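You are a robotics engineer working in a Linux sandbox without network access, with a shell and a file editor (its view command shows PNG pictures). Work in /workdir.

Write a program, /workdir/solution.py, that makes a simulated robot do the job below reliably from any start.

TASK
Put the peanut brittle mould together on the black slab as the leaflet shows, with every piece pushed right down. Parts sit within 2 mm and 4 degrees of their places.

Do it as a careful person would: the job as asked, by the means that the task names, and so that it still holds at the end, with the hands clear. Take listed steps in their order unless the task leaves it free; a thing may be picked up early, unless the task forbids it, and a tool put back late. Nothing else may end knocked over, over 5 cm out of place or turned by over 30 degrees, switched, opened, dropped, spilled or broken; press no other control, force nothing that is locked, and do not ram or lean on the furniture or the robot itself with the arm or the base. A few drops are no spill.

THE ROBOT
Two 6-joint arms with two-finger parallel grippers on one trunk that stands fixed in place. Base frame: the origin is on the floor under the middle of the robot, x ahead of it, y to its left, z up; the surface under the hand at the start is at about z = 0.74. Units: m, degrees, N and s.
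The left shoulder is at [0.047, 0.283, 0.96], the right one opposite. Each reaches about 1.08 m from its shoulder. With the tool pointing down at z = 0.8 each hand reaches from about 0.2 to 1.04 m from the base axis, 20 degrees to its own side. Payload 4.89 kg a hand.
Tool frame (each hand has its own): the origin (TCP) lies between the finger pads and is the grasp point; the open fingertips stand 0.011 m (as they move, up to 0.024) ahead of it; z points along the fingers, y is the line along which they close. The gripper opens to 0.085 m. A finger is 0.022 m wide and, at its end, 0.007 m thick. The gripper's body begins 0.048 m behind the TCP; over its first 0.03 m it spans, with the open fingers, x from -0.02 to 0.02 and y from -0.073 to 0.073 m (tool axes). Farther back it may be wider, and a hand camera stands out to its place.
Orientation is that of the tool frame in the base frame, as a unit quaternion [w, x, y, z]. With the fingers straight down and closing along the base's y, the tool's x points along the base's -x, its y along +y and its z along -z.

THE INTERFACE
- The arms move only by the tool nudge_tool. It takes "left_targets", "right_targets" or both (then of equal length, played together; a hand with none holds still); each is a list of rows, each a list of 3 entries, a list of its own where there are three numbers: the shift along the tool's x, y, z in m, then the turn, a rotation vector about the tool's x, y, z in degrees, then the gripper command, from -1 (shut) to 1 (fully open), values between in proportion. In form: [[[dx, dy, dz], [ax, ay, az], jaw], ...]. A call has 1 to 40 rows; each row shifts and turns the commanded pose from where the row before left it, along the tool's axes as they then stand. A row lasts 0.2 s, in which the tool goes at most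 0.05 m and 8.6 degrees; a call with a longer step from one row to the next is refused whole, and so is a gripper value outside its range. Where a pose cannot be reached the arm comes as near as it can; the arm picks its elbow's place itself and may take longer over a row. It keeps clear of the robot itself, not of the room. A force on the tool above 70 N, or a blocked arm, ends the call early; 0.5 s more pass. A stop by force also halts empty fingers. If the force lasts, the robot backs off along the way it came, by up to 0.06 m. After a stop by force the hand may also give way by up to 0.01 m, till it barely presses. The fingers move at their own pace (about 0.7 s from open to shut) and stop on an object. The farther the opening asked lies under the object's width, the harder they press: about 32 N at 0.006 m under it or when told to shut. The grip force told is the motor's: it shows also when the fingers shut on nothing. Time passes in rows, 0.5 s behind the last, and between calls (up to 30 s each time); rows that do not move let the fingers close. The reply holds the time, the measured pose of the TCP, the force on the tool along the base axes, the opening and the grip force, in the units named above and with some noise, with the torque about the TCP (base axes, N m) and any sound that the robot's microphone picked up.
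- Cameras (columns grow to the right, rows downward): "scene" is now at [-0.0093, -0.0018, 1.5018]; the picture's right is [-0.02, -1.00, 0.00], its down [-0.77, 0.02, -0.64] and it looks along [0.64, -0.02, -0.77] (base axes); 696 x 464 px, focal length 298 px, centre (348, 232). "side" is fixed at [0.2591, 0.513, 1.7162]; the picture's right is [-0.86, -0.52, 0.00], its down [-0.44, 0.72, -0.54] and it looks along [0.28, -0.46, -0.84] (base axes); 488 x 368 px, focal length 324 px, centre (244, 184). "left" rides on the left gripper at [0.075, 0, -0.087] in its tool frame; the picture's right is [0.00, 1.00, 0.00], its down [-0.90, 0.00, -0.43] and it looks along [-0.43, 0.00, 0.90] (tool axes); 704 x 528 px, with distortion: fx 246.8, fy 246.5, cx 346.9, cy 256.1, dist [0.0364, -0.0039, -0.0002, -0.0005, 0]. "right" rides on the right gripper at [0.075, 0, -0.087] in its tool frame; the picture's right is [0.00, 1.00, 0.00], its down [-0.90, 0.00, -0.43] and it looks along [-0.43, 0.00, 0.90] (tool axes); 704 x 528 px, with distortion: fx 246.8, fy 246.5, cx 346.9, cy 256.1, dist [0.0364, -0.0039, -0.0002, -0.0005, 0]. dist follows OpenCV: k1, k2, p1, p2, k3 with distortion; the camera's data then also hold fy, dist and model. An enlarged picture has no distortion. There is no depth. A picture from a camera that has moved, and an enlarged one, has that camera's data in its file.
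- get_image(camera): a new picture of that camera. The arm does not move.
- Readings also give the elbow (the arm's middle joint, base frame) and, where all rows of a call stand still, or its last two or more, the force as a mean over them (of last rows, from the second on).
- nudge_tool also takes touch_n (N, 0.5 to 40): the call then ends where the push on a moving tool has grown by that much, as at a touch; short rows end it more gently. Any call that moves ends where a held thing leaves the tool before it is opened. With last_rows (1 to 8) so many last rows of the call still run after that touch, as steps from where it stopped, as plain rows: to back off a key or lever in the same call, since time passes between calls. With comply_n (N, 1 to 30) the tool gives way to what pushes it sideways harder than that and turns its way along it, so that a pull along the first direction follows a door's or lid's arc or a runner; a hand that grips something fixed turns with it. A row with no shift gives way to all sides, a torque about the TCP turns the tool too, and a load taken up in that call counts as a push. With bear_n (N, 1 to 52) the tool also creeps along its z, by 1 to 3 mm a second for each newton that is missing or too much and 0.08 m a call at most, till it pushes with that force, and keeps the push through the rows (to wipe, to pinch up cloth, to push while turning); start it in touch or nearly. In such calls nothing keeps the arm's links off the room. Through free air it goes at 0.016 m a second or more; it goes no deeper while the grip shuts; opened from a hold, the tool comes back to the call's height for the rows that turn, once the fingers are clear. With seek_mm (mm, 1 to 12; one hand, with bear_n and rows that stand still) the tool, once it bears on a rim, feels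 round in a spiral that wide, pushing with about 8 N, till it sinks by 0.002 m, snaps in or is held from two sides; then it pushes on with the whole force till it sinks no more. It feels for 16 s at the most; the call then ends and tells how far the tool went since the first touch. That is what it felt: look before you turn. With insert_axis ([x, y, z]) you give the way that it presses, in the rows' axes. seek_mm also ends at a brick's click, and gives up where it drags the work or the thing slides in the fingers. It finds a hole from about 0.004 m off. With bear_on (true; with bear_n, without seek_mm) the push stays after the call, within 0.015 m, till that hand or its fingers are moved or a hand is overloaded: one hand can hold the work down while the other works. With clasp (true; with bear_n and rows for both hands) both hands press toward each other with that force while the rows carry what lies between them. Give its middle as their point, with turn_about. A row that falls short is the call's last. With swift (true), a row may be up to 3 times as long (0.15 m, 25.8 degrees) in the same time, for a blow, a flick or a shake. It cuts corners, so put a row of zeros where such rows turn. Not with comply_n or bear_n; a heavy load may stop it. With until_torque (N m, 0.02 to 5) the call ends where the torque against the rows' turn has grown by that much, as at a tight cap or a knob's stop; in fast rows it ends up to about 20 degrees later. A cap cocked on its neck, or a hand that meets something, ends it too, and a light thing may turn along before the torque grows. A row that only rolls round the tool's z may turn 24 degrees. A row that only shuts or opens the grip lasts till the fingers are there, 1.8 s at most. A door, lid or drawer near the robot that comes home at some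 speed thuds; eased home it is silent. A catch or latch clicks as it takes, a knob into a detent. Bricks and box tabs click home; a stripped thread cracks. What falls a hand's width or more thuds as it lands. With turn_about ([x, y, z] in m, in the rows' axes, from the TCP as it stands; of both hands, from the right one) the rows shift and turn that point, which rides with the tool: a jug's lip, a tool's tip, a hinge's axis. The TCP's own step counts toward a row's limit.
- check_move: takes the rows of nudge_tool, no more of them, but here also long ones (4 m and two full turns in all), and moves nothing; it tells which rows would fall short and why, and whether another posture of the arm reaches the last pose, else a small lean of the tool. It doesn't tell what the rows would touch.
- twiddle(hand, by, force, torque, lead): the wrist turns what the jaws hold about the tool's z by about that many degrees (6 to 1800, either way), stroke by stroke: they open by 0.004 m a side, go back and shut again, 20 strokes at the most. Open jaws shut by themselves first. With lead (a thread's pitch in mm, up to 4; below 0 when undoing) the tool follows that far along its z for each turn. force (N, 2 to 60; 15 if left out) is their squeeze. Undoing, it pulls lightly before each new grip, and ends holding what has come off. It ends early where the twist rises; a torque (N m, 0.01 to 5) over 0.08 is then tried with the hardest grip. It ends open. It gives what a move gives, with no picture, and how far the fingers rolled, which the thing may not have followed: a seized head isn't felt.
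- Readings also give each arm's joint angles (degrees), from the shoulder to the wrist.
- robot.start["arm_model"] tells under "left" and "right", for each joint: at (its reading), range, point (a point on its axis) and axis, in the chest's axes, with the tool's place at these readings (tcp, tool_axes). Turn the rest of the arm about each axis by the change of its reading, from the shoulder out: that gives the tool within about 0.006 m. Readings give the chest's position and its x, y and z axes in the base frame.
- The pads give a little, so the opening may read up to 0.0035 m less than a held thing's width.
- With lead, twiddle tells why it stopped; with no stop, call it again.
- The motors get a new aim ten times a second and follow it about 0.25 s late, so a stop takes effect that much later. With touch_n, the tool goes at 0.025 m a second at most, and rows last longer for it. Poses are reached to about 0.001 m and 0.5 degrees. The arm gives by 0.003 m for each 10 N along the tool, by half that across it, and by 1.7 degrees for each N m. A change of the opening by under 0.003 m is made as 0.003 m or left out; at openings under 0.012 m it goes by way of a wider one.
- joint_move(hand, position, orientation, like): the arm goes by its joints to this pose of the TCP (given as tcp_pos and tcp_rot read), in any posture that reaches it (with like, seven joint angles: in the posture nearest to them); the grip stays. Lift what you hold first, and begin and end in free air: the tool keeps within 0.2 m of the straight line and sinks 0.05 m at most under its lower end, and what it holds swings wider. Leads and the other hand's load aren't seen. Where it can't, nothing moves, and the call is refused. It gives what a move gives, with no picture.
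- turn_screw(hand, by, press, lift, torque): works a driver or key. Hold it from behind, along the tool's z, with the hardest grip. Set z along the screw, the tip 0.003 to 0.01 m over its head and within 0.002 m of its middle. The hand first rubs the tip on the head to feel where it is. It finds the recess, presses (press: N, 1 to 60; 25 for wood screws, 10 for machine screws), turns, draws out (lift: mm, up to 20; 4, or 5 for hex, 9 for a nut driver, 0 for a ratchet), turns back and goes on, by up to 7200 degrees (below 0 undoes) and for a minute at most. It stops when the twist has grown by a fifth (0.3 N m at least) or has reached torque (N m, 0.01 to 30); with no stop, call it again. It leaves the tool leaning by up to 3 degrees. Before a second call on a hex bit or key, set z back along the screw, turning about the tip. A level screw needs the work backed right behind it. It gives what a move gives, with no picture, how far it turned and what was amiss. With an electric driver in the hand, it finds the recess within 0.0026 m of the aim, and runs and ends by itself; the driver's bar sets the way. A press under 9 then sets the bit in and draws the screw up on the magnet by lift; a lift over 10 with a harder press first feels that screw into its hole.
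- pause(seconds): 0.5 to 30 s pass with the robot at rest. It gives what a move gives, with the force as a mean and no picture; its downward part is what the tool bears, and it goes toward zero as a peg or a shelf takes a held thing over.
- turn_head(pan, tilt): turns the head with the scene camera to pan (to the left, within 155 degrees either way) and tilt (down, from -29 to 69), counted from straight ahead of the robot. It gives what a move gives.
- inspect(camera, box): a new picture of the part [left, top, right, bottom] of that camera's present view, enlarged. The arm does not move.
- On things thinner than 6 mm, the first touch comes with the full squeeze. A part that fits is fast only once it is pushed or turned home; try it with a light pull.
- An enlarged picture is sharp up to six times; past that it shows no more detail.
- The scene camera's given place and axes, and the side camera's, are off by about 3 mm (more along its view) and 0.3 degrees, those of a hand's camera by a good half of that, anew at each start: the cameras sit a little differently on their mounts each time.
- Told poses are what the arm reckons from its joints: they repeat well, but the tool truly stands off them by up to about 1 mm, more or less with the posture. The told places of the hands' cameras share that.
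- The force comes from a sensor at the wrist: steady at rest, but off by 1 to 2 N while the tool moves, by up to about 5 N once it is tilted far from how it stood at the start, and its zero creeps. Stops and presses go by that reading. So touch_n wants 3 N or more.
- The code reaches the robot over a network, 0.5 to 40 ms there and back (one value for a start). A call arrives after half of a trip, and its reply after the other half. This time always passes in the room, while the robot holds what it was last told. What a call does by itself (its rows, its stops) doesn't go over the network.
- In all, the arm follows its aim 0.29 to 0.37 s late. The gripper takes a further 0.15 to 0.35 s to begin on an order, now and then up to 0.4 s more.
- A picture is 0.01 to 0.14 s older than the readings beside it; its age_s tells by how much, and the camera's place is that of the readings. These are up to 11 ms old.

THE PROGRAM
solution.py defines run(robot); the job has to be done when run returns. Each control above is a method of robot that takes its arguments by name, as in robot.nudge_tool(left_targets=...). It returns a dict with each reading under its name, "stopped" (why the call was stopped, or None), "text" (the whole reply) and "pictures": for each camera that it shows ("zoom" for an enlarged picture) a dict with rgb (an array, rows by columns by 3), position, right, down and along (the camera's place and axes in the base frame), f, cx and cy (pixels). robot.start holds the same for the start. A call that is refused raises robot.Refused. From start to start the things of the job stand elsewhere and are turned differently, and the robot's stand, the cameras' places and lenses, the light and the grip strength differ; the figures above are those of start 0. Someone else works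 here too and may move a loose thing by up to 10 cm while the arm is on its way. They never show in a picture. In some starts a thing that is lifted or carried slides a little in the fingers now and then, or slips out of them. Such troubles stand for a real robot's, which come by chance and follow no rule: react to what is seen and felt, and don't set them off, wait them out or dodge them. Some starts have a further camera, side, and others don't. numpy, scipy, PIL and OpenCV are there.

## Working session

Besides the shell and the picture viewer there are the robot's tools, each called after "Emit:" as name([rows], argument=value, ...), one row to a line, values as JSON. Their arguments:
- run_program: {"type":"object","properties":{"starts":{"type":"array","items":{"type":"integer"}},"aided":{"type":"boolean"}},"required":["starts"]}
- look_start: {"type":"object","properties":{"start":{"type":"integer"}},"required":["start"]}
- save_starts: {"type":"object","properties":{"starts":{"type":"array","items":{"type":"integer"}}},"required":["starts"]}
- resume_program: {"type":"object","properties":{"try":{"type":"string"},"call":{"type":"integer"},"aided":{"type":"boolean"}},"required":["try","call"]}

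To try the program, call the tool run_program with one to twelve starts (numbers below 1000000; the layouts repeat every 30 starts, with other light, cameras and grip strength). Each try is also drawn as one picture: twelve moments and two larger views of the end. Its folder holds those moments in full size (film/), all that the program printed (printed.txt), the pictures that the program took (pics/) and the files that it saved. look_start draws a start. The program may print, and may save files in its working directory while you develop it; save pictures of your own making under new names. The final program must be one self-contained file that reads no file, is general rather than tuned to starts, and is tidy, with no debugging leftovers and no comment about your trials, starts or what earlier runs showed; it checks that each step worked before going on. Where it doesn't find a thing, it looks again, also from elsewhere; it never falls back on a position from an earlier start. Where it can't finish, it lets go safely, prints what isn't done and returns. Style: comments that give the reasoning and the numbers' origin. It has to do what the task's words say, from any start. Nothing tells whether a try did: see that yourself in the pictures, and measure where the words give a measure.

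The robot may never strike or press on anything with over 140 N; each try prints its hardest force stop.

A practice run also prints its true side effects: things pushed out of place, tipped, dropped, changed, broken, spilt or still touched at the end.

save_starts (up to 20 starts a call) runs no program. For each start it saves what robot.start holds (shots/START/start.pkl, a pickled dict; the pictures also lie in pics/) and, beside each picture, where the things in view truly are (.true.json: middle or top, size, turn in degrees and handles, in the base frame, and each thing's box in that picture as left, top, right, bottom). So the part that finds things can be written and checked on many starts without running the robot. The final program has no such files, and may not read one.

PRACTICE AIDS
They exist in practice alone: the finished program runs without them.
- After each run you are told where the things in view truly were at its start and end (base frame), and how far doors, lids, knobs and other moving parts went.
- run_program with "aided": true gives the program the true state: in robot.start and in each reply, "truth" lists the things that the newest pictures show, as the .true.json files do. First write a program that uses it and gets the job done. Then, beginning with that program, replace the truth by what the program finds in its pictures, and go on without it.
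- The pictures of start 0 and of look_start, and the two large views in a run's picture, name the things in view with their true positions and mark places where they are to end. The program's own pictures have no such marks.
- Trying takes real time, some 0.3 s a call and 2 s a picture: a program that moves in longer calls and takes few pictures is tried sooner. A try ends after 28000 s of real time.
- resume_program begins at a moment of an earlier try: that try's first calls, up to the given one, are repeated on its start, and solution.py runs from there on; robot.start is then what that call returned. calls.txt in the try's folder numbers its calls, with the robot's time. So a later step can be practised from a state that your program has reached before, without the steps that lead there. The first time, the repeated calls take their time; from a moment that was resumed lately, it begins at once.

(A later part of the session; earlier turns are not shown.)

```bash
cd /workdir; cat dev/src/c_vision.py dev/src/d_find.py
```

```text
# --------------------------------------------------------------------------------------- vision

def camera_pose(picture):
    left, _, right = np.linalg.svd(np.column_stack([picture[k] for k in ("right", "down", "along")]))
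    return pose(picture["position"], left @ right)


class View:
    """A picture without distortion, with its camera's pose and its edge pixels."""

    def __init__(self, picture, correction=np.eye(4), hidden_by=(), cast=1.0):
        self.T = camera_pose(picture) @ correction
        self.f, self.middle = picture["f"], np.array([picture["cx"], picture["cy"]]) - 0.5
        rgb = (np.asarray(picture["rgb"]) / cast).astype(np.float32)
        self.size = np.array(rgb.shape[1::-1])
        self.rgb = cv2.GaussianBlur(rgb, (0, 0), 1.0)
        self.free = np.zeros(rgb.shape[:2], np.uint8)
        self.free[3:-3, 3:-3] = 1
        for T, half in hidden_by:
            uv, depth = self.project(apply(T, CORNERS * (half + MM)))
            if (depth > 0.01).sum() > 2:
                cv2.fillConvexPoly(self.free, cv2.convexHull(uv[depth > 0.01].round().astype(np.int32)), 0)
        self.find_edge_pixels()

    @property
    def eye(self):
        return self.T[:3, 3]

    def project(self, points):
        local = (points - self.eye) @ self.T[:3, :3]
        return self.middle + self.f * local[..., :2] / np.maximum(local[..., 2:], 1e-3), local[..., 2]

    def rays(self, uv):
        return unit(np.concatenate([(uv - self.middle) / self.f, np.ones_like(uv[..., :1])], -1)) @ self.T[:3, :3].T

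    def at(self, image, uv):
        column, row = np.moveaxis(np.clip(np.rint(uv), 0, self.size - 1).astype(np.intp), -1, 0)
        return image[row, column]

    def find_edge_pixels(self):
        # Logarithms make an edge's strength independent of the light; hue counts more than
        # brightness since wood on wood differs mostly in hue and shadows mostly in brightness.
        r, g, b = cv2.split(np.log(self.rgb + 20))
        self.tint = cv2.GaussianBlur(np.dstack([r - g, g - b]), (0, 0), 0.7)
        channels = (r + g + b) / 3, 1.2 * self.tint[..., 0], 0.7 * self.tint[..., 1]
        gx, gy = (np.array([cv2.Scharr(c, -1, i, 1 - i) / 32 for c in channels]) for i in (1, 0))
        xx, xy, yy = (gx * gx).sum(0), (gx * gy).sum(0), (gy * gy).sum(0)
        angle = np.arctan2(2 * xy, xx - yy) / 2
        slope = np.sqrt((xx + yy + np.hypot(xx - yy, 2 * xy)) / 2)
        nx, ny = np.cos(angle), np.sin(angle)
        v, u = np.indices(slope.shape, np.float32)
        ahead, behind = (cv2.remap(slope, u + s * nx, v + s * ny, cv2.INTER_LINEAR) for s in (1, -1))
        floor = max(2.5 * np.median(slope), 0.008)  # most pixels hold nothing but grain
        ridge = (slope > floor) & (slope >= ahead) & (slope > behind) & (self.free > 0)
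        ridge[0, 0] = True
        offset = (ahead - behind)[ridge] / (2 * (2 * slope - ahead - behind)[ridge] + 1e-9)
        self.edge_normal = np.column_stack([nx[ridge], ny[ridge]])
        self.edge_at = np.column_stack([u[ridge], v[ridge]]) + self.edge_normal * offset[:, None]
        self.edge_strength = slope[ridge] ** 2 / (slope[ridge] ** 2 + 0.032 ** 2)  # wood grain: 0.015
        _, labels = cv2.distanceTransformWithLabels((~ridge).astype(np.uint8), cv2.DIST_L2, 5,
                                                    labelType=cv2.DIST_LABEL_PIXEL)
        self.nearest_edge = labels - 1

    def locate(self, points, directions):
        """Pixel, picture normal and pixels per metre of edge points."""
        uv, depth = self.project(points)
        run = self.project(points + directions * MM)[0] - uv
        return uv, unit(run[..., ::-1] * (1, -1) + 1e-9), self.f / np.maximum(depth, 1e-3)

    def edge_near(self, uv, normal):
        """The nearest edge pixel: its offset along the normal, and how well it suits that edge."""
        index = self.at(self.nearest_edge, uv)
        to = self.edge_at[index] - uv
        offset = (to * normal).sum(-1)
        aside = (to * to).sum(-1) - offset ** 2
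        agreement = (self.edge_normal[index] * normal).sum(-1) ** 2
        return offset, self.edge_strength[index] * agreement ** 6 * (aside < 2.5)

    def response(self, uv, normal, slack):
        """From 0 to 1: whether the picture has an edge here, within `slack` pixels."""
        offset, suits = self.edge_near(uv, normal)
        return suits * np.exp(-0.5 * (offset / slack) ** 2)

    def overhead(self, z, centre, half, cell):
        """The level plane at z seen from above: colours, where they are valid, and the places."""
        axes = [np.arange(c - h, c + h, cell) for c, h in zip(centre, half)]
        places = np.stack(np.broadcast_arrays(axes[0][None], axes[1][:, None], z), -1)
        uv = self.project(places)[0].astype(np.float32)
        return cv2.remap(self.rgb, uv, None, cv2.INTER_LINEAR), self.at(self.free, uv) > 0, places


def hidden(points, eye, bodies):
    """Which points have a body between them and the eye."""
    result = np.zeros(len(points), bool)
    for body in (body for body in bodies if body.shape.boxes):
        start, ends = apply(inverse(body.T), eye), apply(inverse(body.T), points)
        centres, halves = (np.array(v) for v in zip(*[(T[:3, 3], half) for T, half in body.shape.boxes]))
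        low, high = centres - halves, centres + halves
        # Shrunk a little, so that a body doesn't hide the edges that it merely touches.
        inset = 0.2 * MM + body.shape.rounding
        low[:, 1:] += inset
        high[:, 1:] -= inset
        low[:, 0] += inset
        high[:, 0] -= inset

        def crosses(low, high, ends):
            a, b = ((side[:, None] - start) / (ends - start + 1e-12) for side in (low, high))
            enter, leave = np.minimum(a, b).max(-1), np.maximum(a, b).min(-1)
            return ((enter < leave) & (enter < 1) & (leave > 0)).any(0)

        near = np.flatnonzero(crosses(low.min(0)[None], high.max(0)[None], ends))
        result[near] |= crosses(low, high, ends[near])
    return result


def visible_edges(body, view, others=(), anywhere=False):
    """The body's edge points that the view should show, in its own frame, and their directions."""
    point, direction, a, b = np.moveaxis(body.shape.edges, 1, 0)
    sight = unit(apply(inverse(body.T), view.eye) - point)
    facing_a, facing_b = (sight * a).sum(1) > 0, (sight * b).sum(1) > 0
    keep = (facing_a | facing_b) & (np.abs((sight * direction).sum(1)) < 0.9)
    if body.shape.rounding:  # a rounded edge is sharp only in outline, where the ray grazes it
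        keep &= facing_a != facing_b
        out = unit(np.cross(sight, direction))
        out *= np.sign((out * (a + b)).sum(1))[:, None]
        point = point + body.shape.rounding * (out - a - b)
    world = apply(body.T, point)
    keep &= anywhere | (view.at(view.free, view.project(world)[0]) > 0)
    keep[keep] = ~hidden(world[keep], view.eye, [body, *(o for o in others if o is not body)])
    return point[keep], direction[keep]


# How far things may be off in a fit: mm along, then degrees about, their own axes.
FIXED = (0.001,) * 6
ON_TABLE = (10, 10, 0.01, 0.001, 0.001, 3)
GUESSED = (3, 2, 2, 6, 1.5, 1.5)
SURVEYED = (3, 2, 2, 0.5, 1, 1.5)
UNMOVED = (0.1, 0.1, 0.05, 0.1, 0.02, 0.05)
ARM_ERROR = (1, 1, 1, 0.12, 0.12, 0.12)


def fit(bodies, views, others=(), reach=3 * MM, cameras=()):
    """Move bodies (and cameras) till their edges lie on the pictures' edges.

    bodies are (body, sigma) pairs and cameras (view, sigma) pairs, with sigmas as above.
    Each model point is drawn to all edge pixels within reach, ever more to the nearest.
    Returns the correction found for each camera.
    """
    movers, sigmas = zip(*bodies, *cameras)
    sigma = np.concatenate([np.r_[np.array(s[:3]) * MM, np.radians(s[3:])] for s in sigmas])
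    first = [thing.T for thing in movers]
    state = np.zeros(len(sigma))
    scene = [*others, *(body for body, _ in bodies if body not in others)]
    widths = np.geomspace(reach / 2, 0.1 * MM, 7)
    for stage, width in enumerate(widths):
        if stage % 3 == 0:
            seen = [(i, view, *visible_edges(body, view, scene))
                    for i, (body, _) in enumerate(bodies) for view in views]
        terms = []
        for i, view, point, direction in seen:
            if not len(point):
                continue
            T = bodies[i][0].T
            world = apply(T, point)
            uv, normal, scale = view.locate(world, direction @ T[:3, :3].T)
            blur = np.hypot(width * scale, 0.6)
            steps = 1.5 * np.arange(-int(blur.max() * 1.7) - 1, int(blur.max() * 1.7) + 2)
            offset, suits = view.edge_near(uv[:, None] + steps[:, None] * normal[:, None], normal[:, None])
            # How the pixel moves along the normal as the point moves: `pull`, in the base frame.
            pull = np.column_stack([normal, -((uv - view.middle) * normal).sum(1) / view.f])
            pull = scale[:, None] * pull @ view.T[:3, :3].T
            J = np.zeros((len(point), len(sigma)))
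            blocks = [(i, T, 1)] + [(k, view.T, -1) for k, thing in enumerate(movers) if thing is view]
            for k, frame, sign in blocks:
                J[:, 6 * k:6 * k + 3] = sign * pull @ frame[:3, :3]
                J[:, 6 * k + 3:6 * k + 6] = sign * np.cross(world - frame[:3, 3], pull) @ frame[:3, :3]
            terms.append((J, offset + steps, suits * (np.abs(offset) <= 0.75), blur, 0.4 * MM * scale + 0.4))
        step = np.zeros(len(sigma))
        for _ in range(5):
            H, g = np.diag(sigma ** -2.0), -state / sigma ** 2
            for J, offset, suits, blur, noise in terms:
                share = suits * np.exp(-0.5 * ((offset - (J @ step)[:, None]) / blur[:, None]) ** 2)
                share /= (share.sum(1, keepdims=True) + 0.15) * noise[:, None] ** 2
                H += J.T @ (J * share.sum(1)[:, None])
                g += J.T @ (share * offset).sum(1)
            step = np.linalg.solve(H, g)
        state += step
        changes = [pose(s[:3], turn(np.degrees(s[3:]))) for s in state.reshape(-1, 6)]
        for thing, T, change in zip(movers, first, changes):
            thing.T = T @ change
    return changes[len(bodies):]


def edge_responses(body, views, others=()):
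    """How well each visible edge point is met, and whether its edge runs across the body."""
    responses, across = [np.zeros(0)], [np.zeros(0, bool)]
    for view in views:
        point, direction = visible_edges(body, view, others)
        uv, normal, scale = view.locate(apply(body.T, point), direction @ body.T[:3, :3].T)
        responses.append(view.response(uv, normal, np.hypot(0.35 * MM * scale, 0.7)))
        across.append(np.abs(direction[:, 0]) < 0.9)
    return np.concatenate(responses), np.concatenate(across)


def support(body, views, others=()):
    """The mean edge response along the body and across it."""
    response, across = edge_responses(body, views, others)
    return tuple(response[part].sum() / (part.sum() + 3) for part in (~across, across))


def blackness(rgb, valid):
    """Much darker than the table, which fills most of the picture, and not brown."""
    r, g, _ = np.moveaxis(np.log((rgb + 5) / np.median(rgb[valid] + 5, axis=0)), -1, 0)
    return np.clip((-g - 0.25) / 0.25, 0, 1) * np.clip((0.3 - (r - g)) / 0.1, 0, 1)


def yellowness(rgb, valid):
    """Pale wood has far less blue than green, unlike table, slab and paper."""
    tint = np.log((rgb[..., 1] + 5) / (rgb[..., 2] + 5))
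    return np.clip((tint - np.median(tint[valid]) - 0.08) / 0.15, 0, 1)


def find_plate(view, shape, likeness, centre, half):
    """Find the slab or a board as the rectangle that is alike inside and unlike around it."""
    cell = 4 * MM
    rgb, valid, places = view.overhead(TABLE_Z + 2 * shape.half[2], centre, half, cell)
    image = np.where(valid, likeness(rgb, valid), 0.3).astype(np.float32)
    grid = np.moveaxis(np.mgrid[-52:53, -52:53][::-1] * cell, 0, -1)
    best = (0, None)
    for yaw in range(-180, 0, 3):
        outside = (np.abs(grid @ turn(Z * yaw)[:2, :2]) - shape.half[:2]).max(-1)
        inner, rim, ring = outside < 0, (outside < 0) & (outside > -0.02), (outside > 0) & (outside < 0.02)
        kernel = (inner / inner.sum() + rim / rim.sum()) / 2 - ring / ring.sum()
        score = cv2.filter2D(image, -1, kernel.astype(np.float32), borderType=cv2.BORDER_CONSTANT)
        if score.max() > best[0]:
            spot = places[np.unravel_index(score.argmax(), score.shape)]
            best = (score.max(), Body(shape, pose(spot - shape.half[2] * Z, turn(Z * yaw))))
    return best[1] if best[0] > 0.4 else None


def free_table(view, start, axis, length, half_width):
    """The x or y at which the green table top ends, going from `start` along that base axis."""
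    cell, window = 2 * MM, 40
    way = np.eye(2)[axis]
    rgb, valid, places = view.overhead(TABLE_Z, start[:2] + way * length / 2,
                                       way * length / 2 + way[::-1] * half_width, cell)
    green, valid, places = (np.moveaxis(a, 1 - axis, 0) for a in (np.log(rgb + 5) @ (-0.7, 1, -0.3), valid, places))
    rows = np.flatnonzero(valid.sum(1) > 10)
    profile = np.array([np.median(green[row, valid[row]]) for row in rows])
    # The long windows pass over a piece that lies across the way, the short ones place the step.
    drops = [np.median(profile[max(i - window, 0):i]) - np.median(profile[i:i + window])
             + profile[i - 5:i].mean() - profile[i:i + 5].mean() for i in range(8, len(rows) - 15)]
    return places[rows[8 + np.argmax(drops)], 0, axis] if drops and max(drops) > 0.05 else None


# ------------------------------------------------------------------------------- finding pieces
# Pieces stand in racks, lean on boards, lie on their sides or have been dropped, so nothing is
# assumed about their poses: every straight edge in space is tried as a long edge of every piece.

def straight_edges(view):
    """End pixels of the picture's straight edges, by Hough voting; slots and grooves are bridged."""
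    at, normal = view.edge_at, view.edge_normal
    bins = (np.rint(2 * heading(normal.T))[:, None] + np.arange(-14, 15)).astype(int) % 360
    angle = np.radians(bins / 2)
    distance = np.cos(angle) * at[:, :1] + np.sin(angle) * at[:, 1:]
    cells = bins * 1200 + np.rint(distance / 1.5).astype(int) + 600
    votes, unused, found = np.zeros(360 * 1200), np.ones(len(at), bool), []
    np.add.at(votes, cells, view.edge_strength[:, None])

    def line_through(points):
        run, middle = cv2.fitLine(points.astype(np.float32), cv2.DIST_L2, 0, 0.01, 0.01).reshape(2, 2)
        return middle, run, run[::-1] * (1, -1)

    while votes.max() > 10:
        voters = on = unused & (cells == votes.argmax()).any(1)
        for _ in range(2):
            middle, run, across = line_through(at[on])
            on = voters | unused & (np.abs((at - middle) @ across) < 1) & (np.abs(normal @ across) > 0.94)
        points = at[on][np.argsort(at[on] @ run)]
        for part in np.split(points, 1 + np.flatnonzero(np.diff(points @ run) > 18)):
            if len(part) > 25:
                middle, run, _ = line_through(part)
                found.append(middle + np.outer((part[[0, -1]] - middle) @ run, run))
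        np.subtract.at(votes, cells[on], view.edge_strength[on, None])
        unused &= ~on
    return np.reshape(found, (-1, 2, 2))


def line_responses(view, starts, ends, slack=0.9):
    """The mean edge response along each of many stretches in space."""
    points = starts[:, None] + np.linspace(0.03, 0.97, 24)[:, None] * (ends - starts)[:, None]
    uv, normal, _ = view.locate(points, unit(ends - starts)[:, None])
    return (view.response(uv, normal, slack) * (view.at(view.free, uv) > 0)).mean(1)


def lines_in_space(views):
    """Stretches just above the table that all views show as an edge, the best first."""
    rays = [view.rays(straight_edges(view)) for view in views]
    found = [np.zeros((0, 2, 3))]
    for a, b in itertools.combinations(range(len(views)), 2):
        i, j = np.indices((len(rays[a]), len(rays[b]))).reshape(2, -1)
        sights, eyes = (rays[a][i], rays[b][j]), (views[a].eye, views[b].eye)
        planes = [unit(np.cross(sight[:, 0], sight[:, 1])) for sight in sights]
        run = np.cross(*planes) + 1e-12
        ends = np.concatenate([
            eyes[k] + sights[k] * (planes[1 - k] @ (eyes[1 - k] - eyes[k]))[:, None, None]
            / (sights[k] @ planes[1 - k][..., None] + 1e-12) for k in (0, 1)], axis=1)
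        order = np.argsort((ends * run[:, None]).sum(-1), axis=1)
        shared = np.take_along_axis(ends, order[:, 1:3, None], axis=1)  # what both views show of it
        found.append(shared[(np.linalg.norm(run, axis=1) > 0.15) & (np.abs(unit(run)[:, 2]) < 0.6)
                            & (order[:, 0] // 2 != order[:, 1] // 2)
                            & (np.abs(shared[..., 2] - (TABLE_Z + 0.042)).max(1) < 0.045)])
    found = np.concatenate(found)
    length = np.linalg.norm(found[:, 1] - found[:, 0], axis=1)
    responses = np.array([line_responses(view, found[:, 0], found[:, 1]) for view in views])
    worth = np.minimum(length, 0.12) * (responses.mean(0) + responses.min(0)) * (length > 0.04)
    return found[[k for k in np.argsort(-worth) if worth[k] > 0.03]]


def pieces_along(line, shapes, views):
    """Poses of the shapes that have the line as a long edge and their other long edges on edges too."""
    run, middle = unit(line[1] - line[0]), line.mean(0)
    level = unit(np.cross(Z, run))
    rolls = np.arange(0, 180, 7.5)
    frames = np.array([turn(run * roll) @ np.column_stack([run, level, np.cross(run, level)]) for roll in rolls])
    signs = CORNERS[:4] * (0, 1, 1)
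    offsets, profiles = np.arange(-36, 36.1, 0.5) * MM, []
    for view in views:  # to one view all lines along `run` differ only in how far aside they seem
        aside = unit(np.cross(run, middle - view.eye))
        profiles.append((aside, line_responses(view, *(end + np.outer(offsets, aside) for end in line))))
    for shape in shapes:
        corners = (signs * shape.half) @ frames.transpose(0, 2, 1)  # by roll and corner
        edges = middle + corners[:, None] - corners[:, :, None]     # by roll, the line's corner and corner
        score = np.where(np.abs(wrap(rolls, 90)) < 1, 0.4, 0)[:, None]
        for view, (aside, profile) in zip(views, profiles):
            sight, ahead = edges - view.eye, np.cross(aside, run)
            shown = ((sight @ frames[:, None]) * signs < 0).any(-1)
            seems = (sight @ aside) / (sight @ ahead) * ((middle - view.eye) @ ahead)
            score = score + (shown * (np.interp(seems, offsets, profile) - 0.25)).sum(-1)
        score[edges[..., 2].min(-1) - abs(line[1, 2] - line[0, 2]) / 2 < TABLE_Z - 3 * MM] = -np.inf
        for _ in range(2):
            roll, corner = np.unravel_index(score.argmax(), score.shape)
            if score[roll, corner] < 0.8:
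                break
            score[np.abs(wrap(rolls - rolls[roll], 180)) < 20, corner] = -np.inf
            for flip in (0, 180):
                yield Body(shape, pose(middle - corners[roll, corner], frames[roll] @ turn(X * flip)))


def slide(body, views, reach):
    """Shift the body lengthwise, by up to `reach`, to where its edges are met best; tells how well."""
    steps = np.arange(0, reach, 2.2 / views[0].locate(body.centre, X)[2])  # about two pixels each
    shifts = np.r_[steps, -steps[1:]][:, None] * body.T[:3, 0]
    score, count = -0.03 * np.linalg.norm(shifts, axis=1) / MM * (reach < 0.01), 0
    for view in views:
        point, direction = visible_edges(body, view, anywhere=True)
        some = (np.arange(len(point)) % 2 == 0) | (np.abs(direction[:, 0]) < 0.9)
        point, direction = apply(body.T, point[some]), direction[some] @ body.T[:3, :3].T
        count += len(point)
        normal, uv = view.locate(point, direction)[1], view.project(point + shifts[:, None])[0]
        score += ((view.response(uv, normal, 1.3) - 0.25) * (view.at(view.free, uv) > 0)).sum(1)
    body.T = shifted(body.T, shifts[score.argmax()])
    return score.max() / count


def level(body, views, others):
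    """The roll of a thin piece shows poorly; within a few degrees of a face, it rests on that face."""
    off = wrap(heading(body.T[2, 2:0:-1]), 90)
    if abs(off) < 8:
        body.T = body.T @ pose(R=turn(-off * X))
        fit([(body, SURVEYED)], views, others, 2 * MM)


def material(body, views, others=()):
    """How much of the body has its material's colour.  Steel mirrors, so only its top counts."""
    shares = []
    grid = np.column_stack([np.linspace(-0.92, 0.92, 20), np.tile((0.5, -0.5), 10), np.tile((0.5, -0.5), 10)])
    for view in views:
        for axis, side in itertools.product((1, 2), (-1, 1)):
            normal = side * body.T[:3, axis]
            if normal @ unit(view.eye - body.centre) > 0.3 and (body.shape.wooden or normal[2] > 0.7):
                points = apply(body.T, np.where(np.arange(3) == axis, side, grid) * body.shape.half)
                uv = view.project(points[~hidden(points, view.eye, others)])[0]
                red, yellow = view.at(view.tint, uv[view.at(view.free, uv) > 0]).T
                # The pieces' wood has about (0.35, 0.32), the boards (0.19, 0.33), steel (0, 0).
                shares += list(np.clip((red - 0.8 * yellow + 0.02) / 0.05, 0, 1) * np.clip(red / 0.07 - 1, 0, 1)
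                               if body.shape.wooden else np.clip((0.26 - np.hypot(red, yellow)) / 0.1, 0, 1))
    return sum(shares) / (len(shares) + 1)


def merit(body, views, others):
    """Edge points met count for a pose and those missed against it; so does how it would rest."""
    response, across = edge_responses(body, views, others)
    gap = clearance(body.boxes(), [TABLE] + [part for other in others if other is not body for part in other.boxes()])
    if gap < -3 * MM or (response[~across] - 0.3).sum() <= 0 or (response[across] - 0.08).sum() <= 0:
        return 0.0
    roll = abs(heading(body.T[2, 2:0:-1]))
    rests = (1 if gap < 3 * MM else 0.7) * np.interp(abs(wrap(roll, 90)), (3, 12, 20), (1, 0.88, 0.65))
    if roll > 135 and not body.shape.wooden:  # thin steel stands only in a rack or seat, right side up
        rests *= 0.7
    score = (response - 0.2).sum() / len(views) / np.sqrt(body.shape.half[0] / MM)
    return rests * material(body, views, others) ** 2 * score


def on_body(line, body, within=2.5 * MM):
    points = apply(inverse(body.T), line[0] + np.array([[0.2], [0.8]]) * (line[1] - line[0]))
    return np.all(np.abs(points) < body.shape.half + within)


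def alike(a, b):
    """Whether two guesses would come to the same when slid and fitted."""
    relative = inverse(a.T) @ b.T
    notched = 1 if a.shape is RAIL else 2
    return (a.shape is b.shape and abs(relative[0, 0]) > 0.9997 and relative[notched, notched] > 0.99
            and np.all(np.abs(relative[:3, 3]) < (0.02, 1.5 * MM, 1.5 * MM)))


SURE, LIKELY = 6.5, 3.3  # merits: pieces in plain view reach 5 and more, shadows and grain up to 3


def find_pieces(views, shapes, known):
    """All pieces of these shapes that the views show among the known bodies, each with its merit."""
    candidates, tried, sure = [], [], list(known)
    for line in lines_in_space(views)[:200]:
        if any(on_body(line, body) for body in sure):
            continue
        length, first = np.linalg.norm(line[1] - line[0]), len(candidates)
        for body in pieces_along(line, [shape for shape in shapes if length < 2 * shape.half[0] + 0.03], views):
            if any(alike(body, other) for other in tried) or material(body, views) < 0.45:
                continue
            tried.append(Body(body.shape, body.T))
            if slide(body, views, abs(body.shape.half[0] - length / 2) + 0.012) > 0.08:
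                fit([(body, GUESSED)], views, known)
                level(body, views, known)
                body.merit = merit(body, views, known)
                candidates.append(body)
        sure += [body for body in candidates[first:] if body.merit > SURE]
    found = []
    for body in sorted(candidates, key=lambda body: -body.merit):
        if body.merit > LIKELY and all(clearance(body.boxes(), other.boxes()) > -1.5 * MM for other in found):
            found.append(body)
    return found
```

```bash
cd /workdir; cat dev/build.py dev/embed.py dev/x_probe.py dev/t10.py dev/dbg.py dev/mont.py; cat runs/011_start0/log.txt | head -90; ls runs; ls runs/015_start0
```

```text
"""build.py [extra.py]: development build; build.py final: strips the log/keep lines and the hook"""
import glob,sys,re
src=''.join(open(f).read() for f in sorted(glob.glob('/workdir/dev/src/*.py')))
if sys.argv[1:]==['final']:
    src=''.join(l for l in src.splitlines(True) if not re.match(r'\s*(log|keep)\(',l))
else:
    src+=''.join(open('/workdir/dev/'+f).read() for f in sys.argv[1:])+open('/workdir/dev/hook.py').read()
compile(src,'solution.py','exec'); open('/workdir/solution.py','w').write(src); print(len(src.splitlines()),'lines')
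"""embed.py RUN CALL -> x_state.py with STATE (job snapshot) and START (readings so far)"""
import sys,pickle,base64,os,zlib
run='/workdir/runs/'+sys.argv[1]; n=int(sys.argv[2]); rd={}
for _,_,r in pickle.load(open(run+'/calls.pkl','rb'))[:n+1]: rd={**rd,**r,'pictures':{**r['pictures'],**rd.get('pictures',{})}}
st=pickle.load(open(run+'/snap.pkl','rb'))[n] if os.path.exists(run+'/snap.pkl') else b''
enc=lambda b:'zlib.decompress(base64.b64decode(%r))'%base64.b64encode(zlib.compress(b))
open('/workdir/dev/x_state.py','w').write('\nimport base64,zlib,pickle\nSTATE=%s\nSTART=pickle.loads(%s)\n'%(enc(st),enc(pickle.dumps(rd))))

def run(robot):
    for k in ('left','right'): START['pictures'][k]['rgb']=np.zeros((528,704,3),np.uint8)
    h=Hand(robot,'right',START); h.opening=0; START.update(robot.start)
    P=h.pose; z0=0.817-0.0265
    def rest(poses=[]):
        h.play(poses,rest=4); R=h.pose[:3,:3]; return np.r_[R.T@h.readings['right_mean force'],R.T@h.readings['right_torque']]
    T=P@pose(np.array([1,0,0])*MM); h.move(shifted(T,Z*(z0+0.030-T[2,3])),step=4*MM); b=rest()
    for k in range(22):
        f=rest([shifted(h.pose,-2*MM*Z)])-b
        log(((inverse(P)@h.pose)[:2,3]/MM).round(2),round((h.pose[2,3]-z0)/MM,1),f[:3].round(1),f[3:].round(2),h.gap,h.readings['stopped'])
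        if k in (3,8): h.picture(apply(h.pose,np.array([0.068,0,0.03])+CORNERS*0.014))
        if f[2]<-40: break
    h.picture(apply(h.pose,np.array([0.068,0,0.03])+CORNERS*0.014))
    h.set_opening(0.024); h.shift(0.05*Z)
    c=h.pose[:3,3]*(1,1,0)+0.786*Z
    h.move(h.aimed(c+(0,-0.15,0.15),c),step=0.04,rest=2); h.picture(c+CORNERS*(0.085,0.01,0.03))
from dbg import *; L=lib(); from _lib import *
run,side,a,b=sys.argv[1:5]
c=pickle.load(open(f'/workdir/runs/{run}/calls.pkl','rb'))
for i in range(int(a),int(b)+1):
    n,k,r=c[i]
    if side+'_tcp_pos' not in r: print(i,n); continue
    w,x,y,z=r[side+'_tcp_rot']; R=Rotation.from_quat((x,y,z,w)).as_matrix()
    print(i,r['time_s'],len(k.get(side+'_targets',[])),k.get('touch_n'),(np.array(r[side+'_tcp_pos'])*1000).round(1),'F',(R.T@r[side+'_wrist_force']).round(1),'T',(R.T@r[side+'_torque']).round(2),r[side+'_finger_gap'],r[side+'_grasp_force'],(r['stopped'] or '')[:150],[l for l in r['text'].splitlines() if 'sound' in l or 'heard' in l])
import pickle,glob,json,time,sys
from PIL import Image
sys.path.insert(0,'/workdir/dev')
from util import load
def lib(*names):
    src=''.join(open(f).read() for f in sorted(glob.glob('/workdir/dev/src/*.py')) if not names or f.split('/')[-1][0] in names)
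    open('/workdir/dev/_lib.py','w').write(src); import _lib; return _lib
def overlay(L,view,bodies,scale=1,others=None,mask=True):
    np,cv2=L.np,L.cv2
    im=view.rgb.clip(0,255).astype(np.uint8)
    im=cv2.resize(im,None,fx=scale,fy=scale,interpolation=cv2.INTER_CUBIC)
    if mask:
        cs,_=cv2.findContours(cv2.resize(view.free,None,fx=scale,fy=scale,interpolation=0),cv2.RETR_LIST,cv2.CHAIN_APPROX_SIMPLE); cv2.drawContours(im,cs,-1,(0,128,255),1)
    for b in bodies:
        p,d=L.visible_edges(b,view,bodies if others is None else others)
        uv,n,sc=view.locate(L.apply(b.T,p),d@b.T[:3,:3].T); r=view.response(uv,n,np.hypot(.35e-3*sc,.7))
        for q,k in zip((uv+.5)*scale-.5,r):
            x,y=int(round(q[0])),int(round(q[1])); im[max(y-(scale>1),0):y+1,max(x-(scale>1),0):x+1]=(0,255,0) if k>.35 else (255,0,255)
    return im
def save(ims,cols,path='/workdir/pics/m0.png'):
    import numpy as np
    h=max(i.shape[0] for i in ims); w=max(i.shape[1] for i in ims); W=np.zeros((h*((len(ims)+cols-1)//cols),w*cols,3),np.uint8)
    for k,i in enumerate(ims): W[k//cols*h:k//cols*h+i.shape[0],k%cols*w:k%cols*w+i.shape[1]]=i
    Image.fromarray(W).save(path)
def calls(run):
    """recorded calls with their pictures; each reply gets 'rd' = readings so far"""
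    import numpy as np
    c=pickle.load(open(run+'/calls.pkl','rb')); fs=sorted(glob.glob(run+'/pics/*.png')); rest=[f for f in fs if not f.split('/')[-1].startswith('000')]; rd={}
    for i,(n,k,r) in enumerate(c):
        rd={**rd,**r}; r['rd']=rd
        for cam,p in r['pictures'].items(): p['file']=f'{run}/pics/000_{cam}.png' if i==0 else rest.pop(0)
    return c
def pic(p):
    import numpy as np
    return {**p,'rgb':np.array(Image.open(p['file']).convert('RGB'))}
def show(L,b):
    R=b.T[:3,:3]; np=L.np
    return '%-13s %s yaw %7.2f pitch %5.2f roll %6.2f'%(b.shape.name,(b.centre*1000).round(1),L.heading(R[:,0]),np.degrees(np.arcsin(R[2,0])),np.degrees(np.arctan2(R[2,1],R[2,2])))
def kept(L,run):
    """[(tag, views, state)] as the program had them"""
    c=calls(run); out=[]
    for k in pickle.load(open(run+'/keep.pkl','rb')):
        def make(more=(),k=k):
            vs=[]
            for n,T,hid,*cast in k["views"]:
                p=pic(next(iter(c[n][2]['pictures'].values())))
                vs.append(L.View(p,L.inverse(L.camera_pose(p))@T,hid+list(more),*cast))
            return vs
        out.append((k['tag'],make,k['state'],k['call']))
    return out
def body(L,d): return L.Body({s.name:s for s in (L.RAIL,L.WALL,L.LONG,L.SHORT,L.SLAB,L.RAIL_BOARD,L.DIVIDER_BOARD)}[d[0]],d[1].copy())
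def truth(s):
    out={}
    for f in sorted(glob.glob(f'/workdir/shots/{s%30}/pics/*.true.json')):
        for t in json.load(open(f))['things']: out[(t['name'],tuple(t['centre']))]=t
    return list(out.values())
import sys
from PIL import Image
out=sys.argv[1]; cols=int(sys.argv[2]); sc=float(sys.argv[3]); fs=sys.argv[4:]
ims=[Image.open(f).convert('RGB') for f in fs]
ims=[i.resize((int(i.width*sc),int(i.height*sc)),Image.LANCZOS) for i in ims]
w=max(i.width for i in ims); h=max(i.height for i in ims)
W=Image.new('RGB',(w*cols,h*((len(ims)+cols-1)//cols)))
for k,i in enumerate(ims): W.paste(i,((k%cols)*w,(k//cols)*h))
W.save(out)
[1] camera left [ 1.  -0.7  0.9] [0.79 0.86]
[2] camera right [ 1.5 -2.1 -0.9] [0.87 0.88]
[5] slab slab          [605.1  44.6 749. ] yaw  -87.67 pitch  0.00 roll  -0.00 [0.91 0.66]
[7] room 0.221 0.584
[10] slab slab          [603.6  43.8 749. ] yaw  -87.70 pitch  0.00 roll  -0.00 [0.79 0.68]
[16] board rail board    [ 631.2 -304.8  745. ] yaw   -8.00 pitch  0.00 roll   0.00 [0.35 0.37]
[16] board divider board [ 647.4 -297.   745. ] yaw  -98.02 pitch  0.00 roll   0.00 [0.74 0.75]
[16]    found end wall      [ 587.9 -479.6  759.8] yaw   44.44 pitch  4.72 roll   2.33 9.2
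[16]    found short divider [ 642.3 -332.2  765.2] yaw   -8.04 pitch -0.32 roll   0.09 5.7
[16]    found end wall      [ 636.4 -372.8  765.1] yaw   -8.03 pitch -0.03 roll  -0.34 5.2
[16]    found short divider [ 647.9 -293.6  764.9] yaw   -8.08 pitch  0.25 roll   0.98 5.1
[16]    found short divider [ 658.6 -216.4  764.6] yaw   -8.02 pitch  0.14 roll   1.53 5.0
[16]    found short divider [ 653.4 -255.3  764.5] yaw   -7.96 pitch  0.22 roll  -0.23 4.3
[16]    found short divider [ 664.3 -178.1  763.9] yaw   -8.02 pitch  0.19 roll   0.68 3.9
[23] board rail board    [651.8 330.1 745. ] yaw  -91.53 pitch  0.00 roll   0.00 [0.75 0.76]
[23]    found rail          [664.7 457.5 759.5] yaw  -18.17 pitch  2.59 roll 174.78 12.8
[23]    found rail          [652.1 348.1 763.6] yaw  178.50 pitch -0.23 roll -179.09 11.6
[23]    found long divider  [649.6 256.4 764.4] yaw   -1.56 pitch -0.02 roll  -0.52 9.2
[23]    found long divider  [650.9 300.3 764.1] yaw   -1.62 pitch -0.16 roll  -0.87 8.1
[23] choose left rail          [652.1 348.1 763.6] yaw  178.50 pitch -0.23 roll -179.09 cost 23.5 hold [  0.   0. -19.] [0. 0. 1.] 0.036
[25]    measure [25] rail          [651.6 348.7 763.5] yaw  178.53 pitch -0.18 roll -179.03 moved [0.6 0.6 0.1] [0.69 0.62 0.95]
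[27]    measure [27] rail          [651.1 348.8 763.3] yaw  178.52 pitch -0.26 roll -179.03 moved [0.5 0.  0.2] [0.7  0.6  0.95]
[30]    shut 0.0199 [-0.7 -0.2  0. ] [0.001  0.0001 0.0194]
[33]    line up: arm [-0.33  0.71 -1.91] [-0.02 -0.05  0.01] met 0.92
[33]       in hand [-0.59  0.19 -3.44] [-0.   -0.12  0.06] [0.84 0.56]
[36]    down to 1.5 [-0.1 -0.7 -0.4] [ 0.1  -0.16] [ 0.12 -0.37 -0.18]
[41]    pushed: proud -0.33 [-0.4 -0.4 -0.9]
[44] mould [0.9  0.91] r(0.9 0.3|0.75)
[44] choose left rail          [664.7 457.5 759.5] yaw  -18.17 pitch  2.59 roll 174.78 cost 24.6 hold [  0.   0. -19.] [0. 0. 1.] 0.036
[46]    measure [46] rail          [664.3 458.  759.9] yaw  -18.14 pitch  2.46 roll 174.74 moved [-0.5 -0.3 -0.4] [0.71 0.57 0.95]
[48]    measure [48] rail          [664.1 458.3 759.8] yaw  -18.10 pitch  2.48 roll 174.71 moved [-0.3 -0.2  0.1] [0.72 0.53 0.95]
[51]    shut 0.0199 [-0.1 -0.4  0.2] [-0.0002 -0.0004  0.0195]
[54]    line up: arm [-0.96 -0.52  0.19] [-0.02  0.04  0.04] met 0.95
[54]       in hand [ 1.62 -0.51 -0.03] [0.   0.06 0.07] [0.83 0.7 ]
[56]    down to 15.3 [-1.3 -1.4 -0.9] [-0.28  0.22] [-0.2  -0.01 -0.09]
[58]    down to -0.6 [-1.8 -0.9  0.7] [0.13 0.52] [ 0.04 -0.08 -0.25]
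[63]    pushed: proud -0.3 [-0.5  0.3  0.1]
[66] mould [0.9  0.87] r(0.9 0.6|0.77) r(0.1 0.2|0.79)
[66] choose right end wall      [ 636.4 -372.8  765.1] yaw   -8.03 pitch -0.03 roll  -0.34 cost 24.6 hold [ 0.  0. 19.] [ 0.  0. -1.] 0.026
[69]    measure [69] end wall      [ 636.6 -372.8  763. ] yaw   -7.99 pitch  0.64 roll  -0.31 moved [ 0.2  0.  -2.1] [0.65 0.6  0.95]
[71]    measure [71] end wall      [ 637.  -372.4  763.3] yaw   -7.95 pitch  0.50 roll  -0.32 moved [0.3 0.4 0.3] [0.69 0.48 0.95]
[74]    shut 0.0101 [-0.4  0.   0.4] [-0.0001 -0.001   0.0194]
[77]    line up: arm [-1.11 -0.22 -0.04] [-0.01  0.08  0.08] met 0.7
[77]       in hand [-0.52  0.03  0.78] [-0.    0.1  -0.02] [0.78 0.56]
[79]    down to 26.5 [-1.   0.1  0.4] [-0.22  0.12] [-0.35 -0.02  0.16]
[81]    down to 25.2 [-1.2 -0.1  1.1] [0.08 0.13] [-0.23 -0.24 -0.3 ]
[83]    down to 25.0 [-0.1 -0.2  0.5] [-0.03  0.33] [ 0.11 -0.12 -0.3 ]
[85]    down to 23.2 [0.5 0.5 1.1] [0.28 0.24] [-0.12  0.22 -0.18]
[87]    down to 20.5 [-3.3 -0.2  0.6] [-0.12  0.33] [0.1  0.45 0.04]
[89]    down to 13.8 [-0.2  0.1 -0.7] [-0.1   0.03] [-0.34 -0.13 -0.18]
[89] TROUBLE the end wall does not go in
[93]    set down [  0.1   0.3 -27.2]
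[97] slab slab          [582.2 -32.3 749. ] yaw  -77.94 pitch -0.00 roll  -0.00 [0.76 0.44]
[104]    gone short divider [ 666.3 -180.4  761. ] yaw   -7.79 pitch  0.73 roll   0.58 0.0
[104] mould [0.72 0.8 ] r(0.8 1.1|0.71) r(2.7 4.7|0.08)
[107] TROUBLE the table is not where it should be
[111] TROUBLE the table is not where it should be
[115] TROUBLE the table is not where it should be
[119] TROUBLE the table is not where it should be
[123]    set down [0.  0.1 4.1]
[138]    found short divider [657.5  73.1 771.1] yaw  101.95 pitch -0.13 roll -10.80 4.1
[151]    gone short divider [656.7  73.  767.5] yaw  101.84 pitch -0.28 roll -10.27 0.0
[157]    gone end wall      [388.9 -82.4 759.2] yaw    3.92 pitch -0.46 roll   1.37 0.0
[157]    found end wall      [390.9 -83.7 777.7] yaw  179.69 pitch -20.52 roll -11.59 7.5
[163] board divider board [ 659.  -328.1  745. ] yaw  -93.84 pitch  0.00 roll   0.00 [0.79 0.63]
[163]    gone end wall      [ 589.8 -484.6  759.4] yaw   42.49 pitch  4.59 roll   2.79 0.0
[163]    gone short divider [ 644.7 -329.7  766.4] yaw   -9.46 pitch -0.12 roll  -0.09 0.0
[163]    gone short divider [ 647.1 -291.   762.6] yaw  -11.25 pitch -0.28 roll   0.73 0.0
[163]    gone short divider [ 658.9 -253.   764.5] yaw   -9.78 pitch -0.32 roll   0.09 0.0
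[163]    found end wall      [ 599.5 -498.5  759.1] yaw   26.67 pitch  4.19 roll   4.86 7.9
[163]    found short divider [ 664.4 -247.   763.7] yaw   -3.72 pitch -0.18 roll   1.09 5.6
[163]    found short divider [ 661.9 -285.7  763.1] yaw   -3.91 pitch  0.41 roll   1.14 5.5
[163]    found short divider [ 656.1 -363.4  764.1] yaw   -3.79 pitch -0.18 roll   1.14 4.8
[163]    found short divider [ 658.8 -324.9  763.7] yaw   -3.82 pitch  0.07 roll  -0.08 4.7
[163]    found short divider [ 666.7 -207.9  762.6] yaw   -3.75 pitch -0.42 roll   0.57 4.2
[169] TROUBLE no rail can be seen
[207]    gone short divider [ 662.5 -284.1  763. ] yaw   -3.68 pitch -0.03 roll   6.06 0.0
[207]    found short divider [ 662.1 -285.8  763.9] yaw   -3.88 pitch  0.40 roll   0.83 5.0
[207]    found short divider [ 659.4 -324.4  764.2] yaw   -3.87 pitch  0.11 roll -178.24 4.0
[207]    found short divider [ 667.3 -208.3  763.4] yaw   -3.58 pitch -0.61 roll   0.22 3.9
[213] TROUBLE no rail can be seen
[214] real 584 cpu 82 sim 447.0
002_start0
003_start0
004_start0
004_start1
004_start2
004_start3
004_start4
004_start5
005_start0
005_start4
006_start0
007_start0
008_start1
008_start11
008_start12
008_start4
009_start12
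010_start0
011_start0
011_start12
012_start0
013_start0
014_start0
015_start0
calls.pkl
calls.txt
film
film.png
keep.pkl
log.txt
pics
printed.txt
snap.pkl
solution.py
```

```bash
cd /workdir; cat runs/015_start0/log.txt; cat runs/014_start0/log.txt | cut -c1-150 | head -90; cat runs/015_start0/printed.txt | head; cat runs/011_start12/log.txt | sed -n 20,70p
```

```text
[3] [0.91 0.19] 27.7 [-0.1 -0.  -0.2] [0.04 0.09 0.  ] 0.0101 None
[4] [1.01 0.09] 25.7 [ 0.4 -0.3  0.1] [0.01 0.01 0.01] 0.0101 None
[5] [1.11 0.19] 25.2 [ 1.5 -0.5 -3.2] [ 0.04 -0.15  0.01] 0.0101 None
[6] [0.51 0.26] 24.4 [-0.4 -0.6 -4.5] [ 0.1   0.25 -0.05] 0.0101 None
[8] [1.02 0.17] 22.6 [ 3.2 -1.7 -5.4] [ 0.02 -0.09 -0.01] 0.0101 None
[9] [0.63 0.04] 20.4 [-0.  -1.  -5.6] [ 0.03  0.26 -0.02] 0.0101 None
[10] [0.92 0.24] 18.5 [ 2.7 -1.4 -5.9] [ 0.04 -0.16 -0.  ] 0.0101 None
[11] [ 1.54 -0.05] 16.6 [ 4.4 -1.5 -6.5] [ 0.08 -0.15 -0.  ] 0.0101 None
[12] [1.83 0.16] 15.7 [ 5.3 -1.9 -8.3] [ 0.06 -0.13 -0.01] 0.0101 None
[14] [ 0.65 -0.11] 12.6 [ 0.9 -1.1 -4.7] [0.08 0.22 0.  ] 0.0101 None
[15] [ 0.56 -0.32] 10.8 [ 1.3 -1.5 -6.3] [0.03 0.22 0.01] 0.0101 None
[16] [ 0.35 -0.14] 9.5 [ 1.  -1.5 -7.4] [0.09 0.22 0.02] 0.0101 None
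[17] [ 0.56 -0.24] 8.0 [ 1.2 -1.8 -8.2] [ 0.04  0.16 -0.04] 0.0101 None
[18] [ 0.46 -0.25] 5.9 [ 1.1 -1.3 -7.7] [ 0.01  0.14 -0.01] 0.0101 None
[19] [ 0.47 -0.27] 3.6 [ 1.6 -1.7 -8.3] [ 0.06  0.11 -0.01] 0.0101 None
[20] [ 0.37 -0.18] 1.5 [ 2.3 -1.9 -8.2] [ 0.06 -0.02 -0.03] 0.0101 None
[21] [ 0.37 -0.1 ] -0.4 [ 2.3 -1.8 -7.5] [ 0.03 -0.11 -0.  ] 0.0101 None
[22] [0.37 0.  ] -0.9 [  3.6  -2.4 -11.4] [ 0.05 -0.16 -0.02] 0.0101 None
[23] [ 0.27 -0.2 ] -0.9 [  4.1  -2.9 -13.6] [ 0.14 -0.14 -0.01] 0.0101 None
[24] [ 0.27 -0.2 ] -1.0 [  5.1  -3.8 -18. ] [ 0.1  -0.08 -0.  ] 0.0101 None
[25] [ 0.17 -0.11] -1.0 [  5.8  -4.6 -21.9] [ 0.15  0.04 -0.01] 0.0101 None
[26] [-0.13 -0.13] -2.9 [  4.5  -4.5 -22.6] [ 0.16  0.07 -0.01] 0.0101 None
[31] real 74 cpu 0 sim 206.6
[5] 1 0 [0.91 0.18] stop 25.5 25.3 [ 0.9 -0.7 -2.6] [ 0.01 -0.21  0.02]
[11] 2 0 [1.61 0.31] stop 25.1 24.9 [-0.8  0.2 -3.7] [-0.05  0.11 -0.03]
[17] 3 0 [2.91 0.16] stop 25.9 26.0 [-2.6 -0.6 -1.5] [ 0.02 -0.14 -0.01]
[23] 4 0 [ 3.03 -0.51] stop 30.2 30.3 [ 0.4  0.7 -2.1] [-0.03  0.18  0.05]
[29] 0 0 [1.3  0.49] stop 24.6 24.5 [-1.   2.5 -4.2] [-0.12  0.02  0.14]
[35] -1 0 [-0.29  0.14] stop 26.1 26.0 [ 0.9 -0.3 -3.4] [-0.09 -0.16 -0.02]
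[41] 1 1 [0.5  0.46] stop 25.0 24.8 [ 1.9 -0.2 -3.9] [-0.02 -0.11 -0.15]
[47] 1 -1 [ 1.44 -0.7 ] stop 25.8 25.8 [-0.3  2.8 -2.6] [-0.07  0.02 -0.06]
[53] 1 2 [0.42 2.48] stop 28.7 28.5 [-0.1 -0.  -2.3] [-0.03 -0.04 -0.01]
[59] 1 -2 [ 0.67 -1.42] stop 26.3 26.4 [ 0.1  2.  -3.2] [-0.1  -0.04 -0.03]
[60] time_s: 235.4
left_tcp_pos: [0.4205, 0.4038, 1.0703]
left_tcp_rot: [-0.003, 0.0, 1.0, -0.001]
left_wrist_force: [-0.5, 0.3, -0.8]
left_torque: [-0.04, -0.07, 0.0]
left_finger_gap: 0.0847
left_grasp_force: 0.2
left_joint angles: [-19.2, -21.1, 0.0, 117.5, 96.1, 90.0, -19.2]
left_elbow: [-0.0818, 0.363, 1.356]
right_tcp_pos: [0.5997, 0.1509, 0.8206]
right_tcp_rot: [0.004, -0.018, 1.0, 0.003]
right_wrist_force: [-0.3, -0.2, -0.6]
right_torque: [0.06, -0.05, -0.02]
right_finger_gap: 0.0101
right_grasp_force: 32.0
right_joint angles: [36.8, 49.2, 0.0, 67.5, 117.2, 90.0, 34.8]
right_elbow: [0.3129, -0.222, 1.238]
right joints allow a turn about the tool's z of: [140.0, -210.0]
chest position: [-0.0, 0.0, 0.96]
chest axes: [[1.0, 0.0, 0.0], [0.0, 1.0, 0.0], [0.0, 0.0, 1.0]]
head pan, tilt: [-1.4, 50.2]
[60] real 128 cpu 0 sim 235.4
[23] choose left rail          [649.  439.2 762.8] yaw   -4.69 pitch -0.25 roll  -0.18 cost 23.4 hold [ 0.  0. 19.] [ 0.  0. -1.] 0.036
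[25]    measure [25] rail          [649.9 439.  763.8] yaw   -4.69 pitch -0.50 roll  -0.22 moved [ 0.9 -0.2  1. ] [0.6  0.39 0.95]
[27]    measure [27] rail          [650.  438.7 763.7] yaw   -4.69 pitch -0.34 roll  -0.25 moved [ 0.1 -0.2 -0.1] [0.63 0.4  0.95]
[30]    shut 0.02 [ 0.4 -0.3  0.6] [-0.0002  0.      0.0188]
[33]    line up: arm [ 0.63 -1.54 -1.14] [-0.1  -0.06  0.12] met 0.71
[33]       in hand [-1.28 -0.42  0.35] [-0.   -0.12  0.02] [0.78 0.53]
[36]    down to 1.3 [-0.5 -0.6  1.4] [-0.11 -0.49] [-0.22  0.02  0.19]
[41]    pushed: proud 0.18 [-0.7 -0.4  1.7]
[44] mould [0.86 0.82] r(1.0 0.4|0.65)
[44] choose left rail          [650.2 585.6 759.6] yaw   44.97 pitch -2.42 roll 179.24 cost 24.9 hold [  0.   0. -19.] [0. 0. 1.] 0.036
[46]    measure [46] rail          [650.4 584.7 760. ] yaw   45.05 pitch -2.98 roll 179.30 moved [-0.4  0.8 -0.4] [0.68 0.44 0.95]
[48]    measure [48] rail          [650.6 585.  760.3] yaw   45.09 pitch -2.95 roll 179.30 moved [ 0.3 -0.1 -0.3] [0.73 0.4  0.95]
[51]    shut 0.02 [-0.5  0.1  0.9] [ 0.0009 -0.0003  0.0194]
[54]    line up: arm [ 0.22 -0.4   0.02] [-0.02 -0.01 -0.02] met 0.91
[54]       in hand [ 0.73 -0.3  -0.55] [-0.    0.08 -0.06] [0.77 0.51]
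[56]    down to 15.3 [-0.6 -0.4  0.3] [0.26 0.08] [0.07 0.05 0.12]
[58]    down to -0.8 [-0.5 -1.2  0.3] [0.02 0.36] [ 0.15 -0.02 -0.04]
[63]    pushed: proud 0.09 [ 0.2 -0.1  1.2]
[66] mould [0.85 0.82] r(0.9 0.7|0.66) r(0.2 0.2|0.75)
[66] choose right end wall      [ 529.  -264.7  754.6] yaw  -90.16 pitch -0.35 roll  -0.02 cost 24.9 hold [ 0.  0. 23.] [ 0.  0. -1.] 0.026
[69]    measure [69] end wall      [ 529.2 -265.8  752.6] yaw  -90.05 pitch -1.25 roll  -0.01 moved [ 1.1  0.2 -2. ] [0.84 0.6  0.95]
[71]    measure [71] end wall      [ 529.4 -266.   752.6] yaw  -90.11 pitch -0.95 roll   0.03 moved [0.3 0.2 0.1] [0.84 0.61 0.95]
[74]    shut 0.0099 [0.6 0.6 0.4] [0.0001 0.0005 0.0239]
[77]    line up: arm [-1.23 -1.08 -0.2 ] [-0.01  0.08 -0.1 ] met 0.7
[77]       in hand [ 0.24 -0.05  1.06] [ 0.    0.05 -0.03] [0.79 0.5 ]
[79]    down to 27.0 [-0.1  0.7  0. ] [-0.13 -0.04] [ 0.12 -0.15 -0.16]
[81]    down to 24.7 [ 0.4  0.8 -0.4] [ 0.38 -0.2 ] [-0.23 -0.05 -0.27]
[83]    down to 23.2 [0.4 0.7 0.5] [0.45 0.31] [ 0.11  0.07 -0.16]
[85]    down to 18.0 [ 2.8  1.  -1.1] [ 0.59 -0.18] [-0.57 -0.18  0.07]
[87]    down to 16.7 [-1.8 -0.4 -1.7] [0.35 0.3 ] [0.09 0.42 0.07]
[89]    down to 15.1 [-2.  -0.4 -0.4] [ 1.09 -0.14] [-0.02  0.3   0.07]
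[89] TROUBLE the end wall does not go in
[93]    set down [ -0.2  -0.5 -20.5]
[97] slab slab          [628.2 118.4 749. ] yaw  -88.74 pitch -0.00 roll  -0.00 [0.63 0.34]
[103] mould [0.74 0.65] r(2.8 7.7|0.06) r(0.8 1.1|0.50)
[106] TROUBLE the table is not where it should be
[110] TROUBLE the table is not where it should be
[114] TROUBLE the table is not where it should be
[118] TROUBLE the table is not where it should be
[122] TROUBLE the table is not where it should be
[126] TROUBLE the table is not where it should be
[131] real 415 cpu 26 sim 294.4
```

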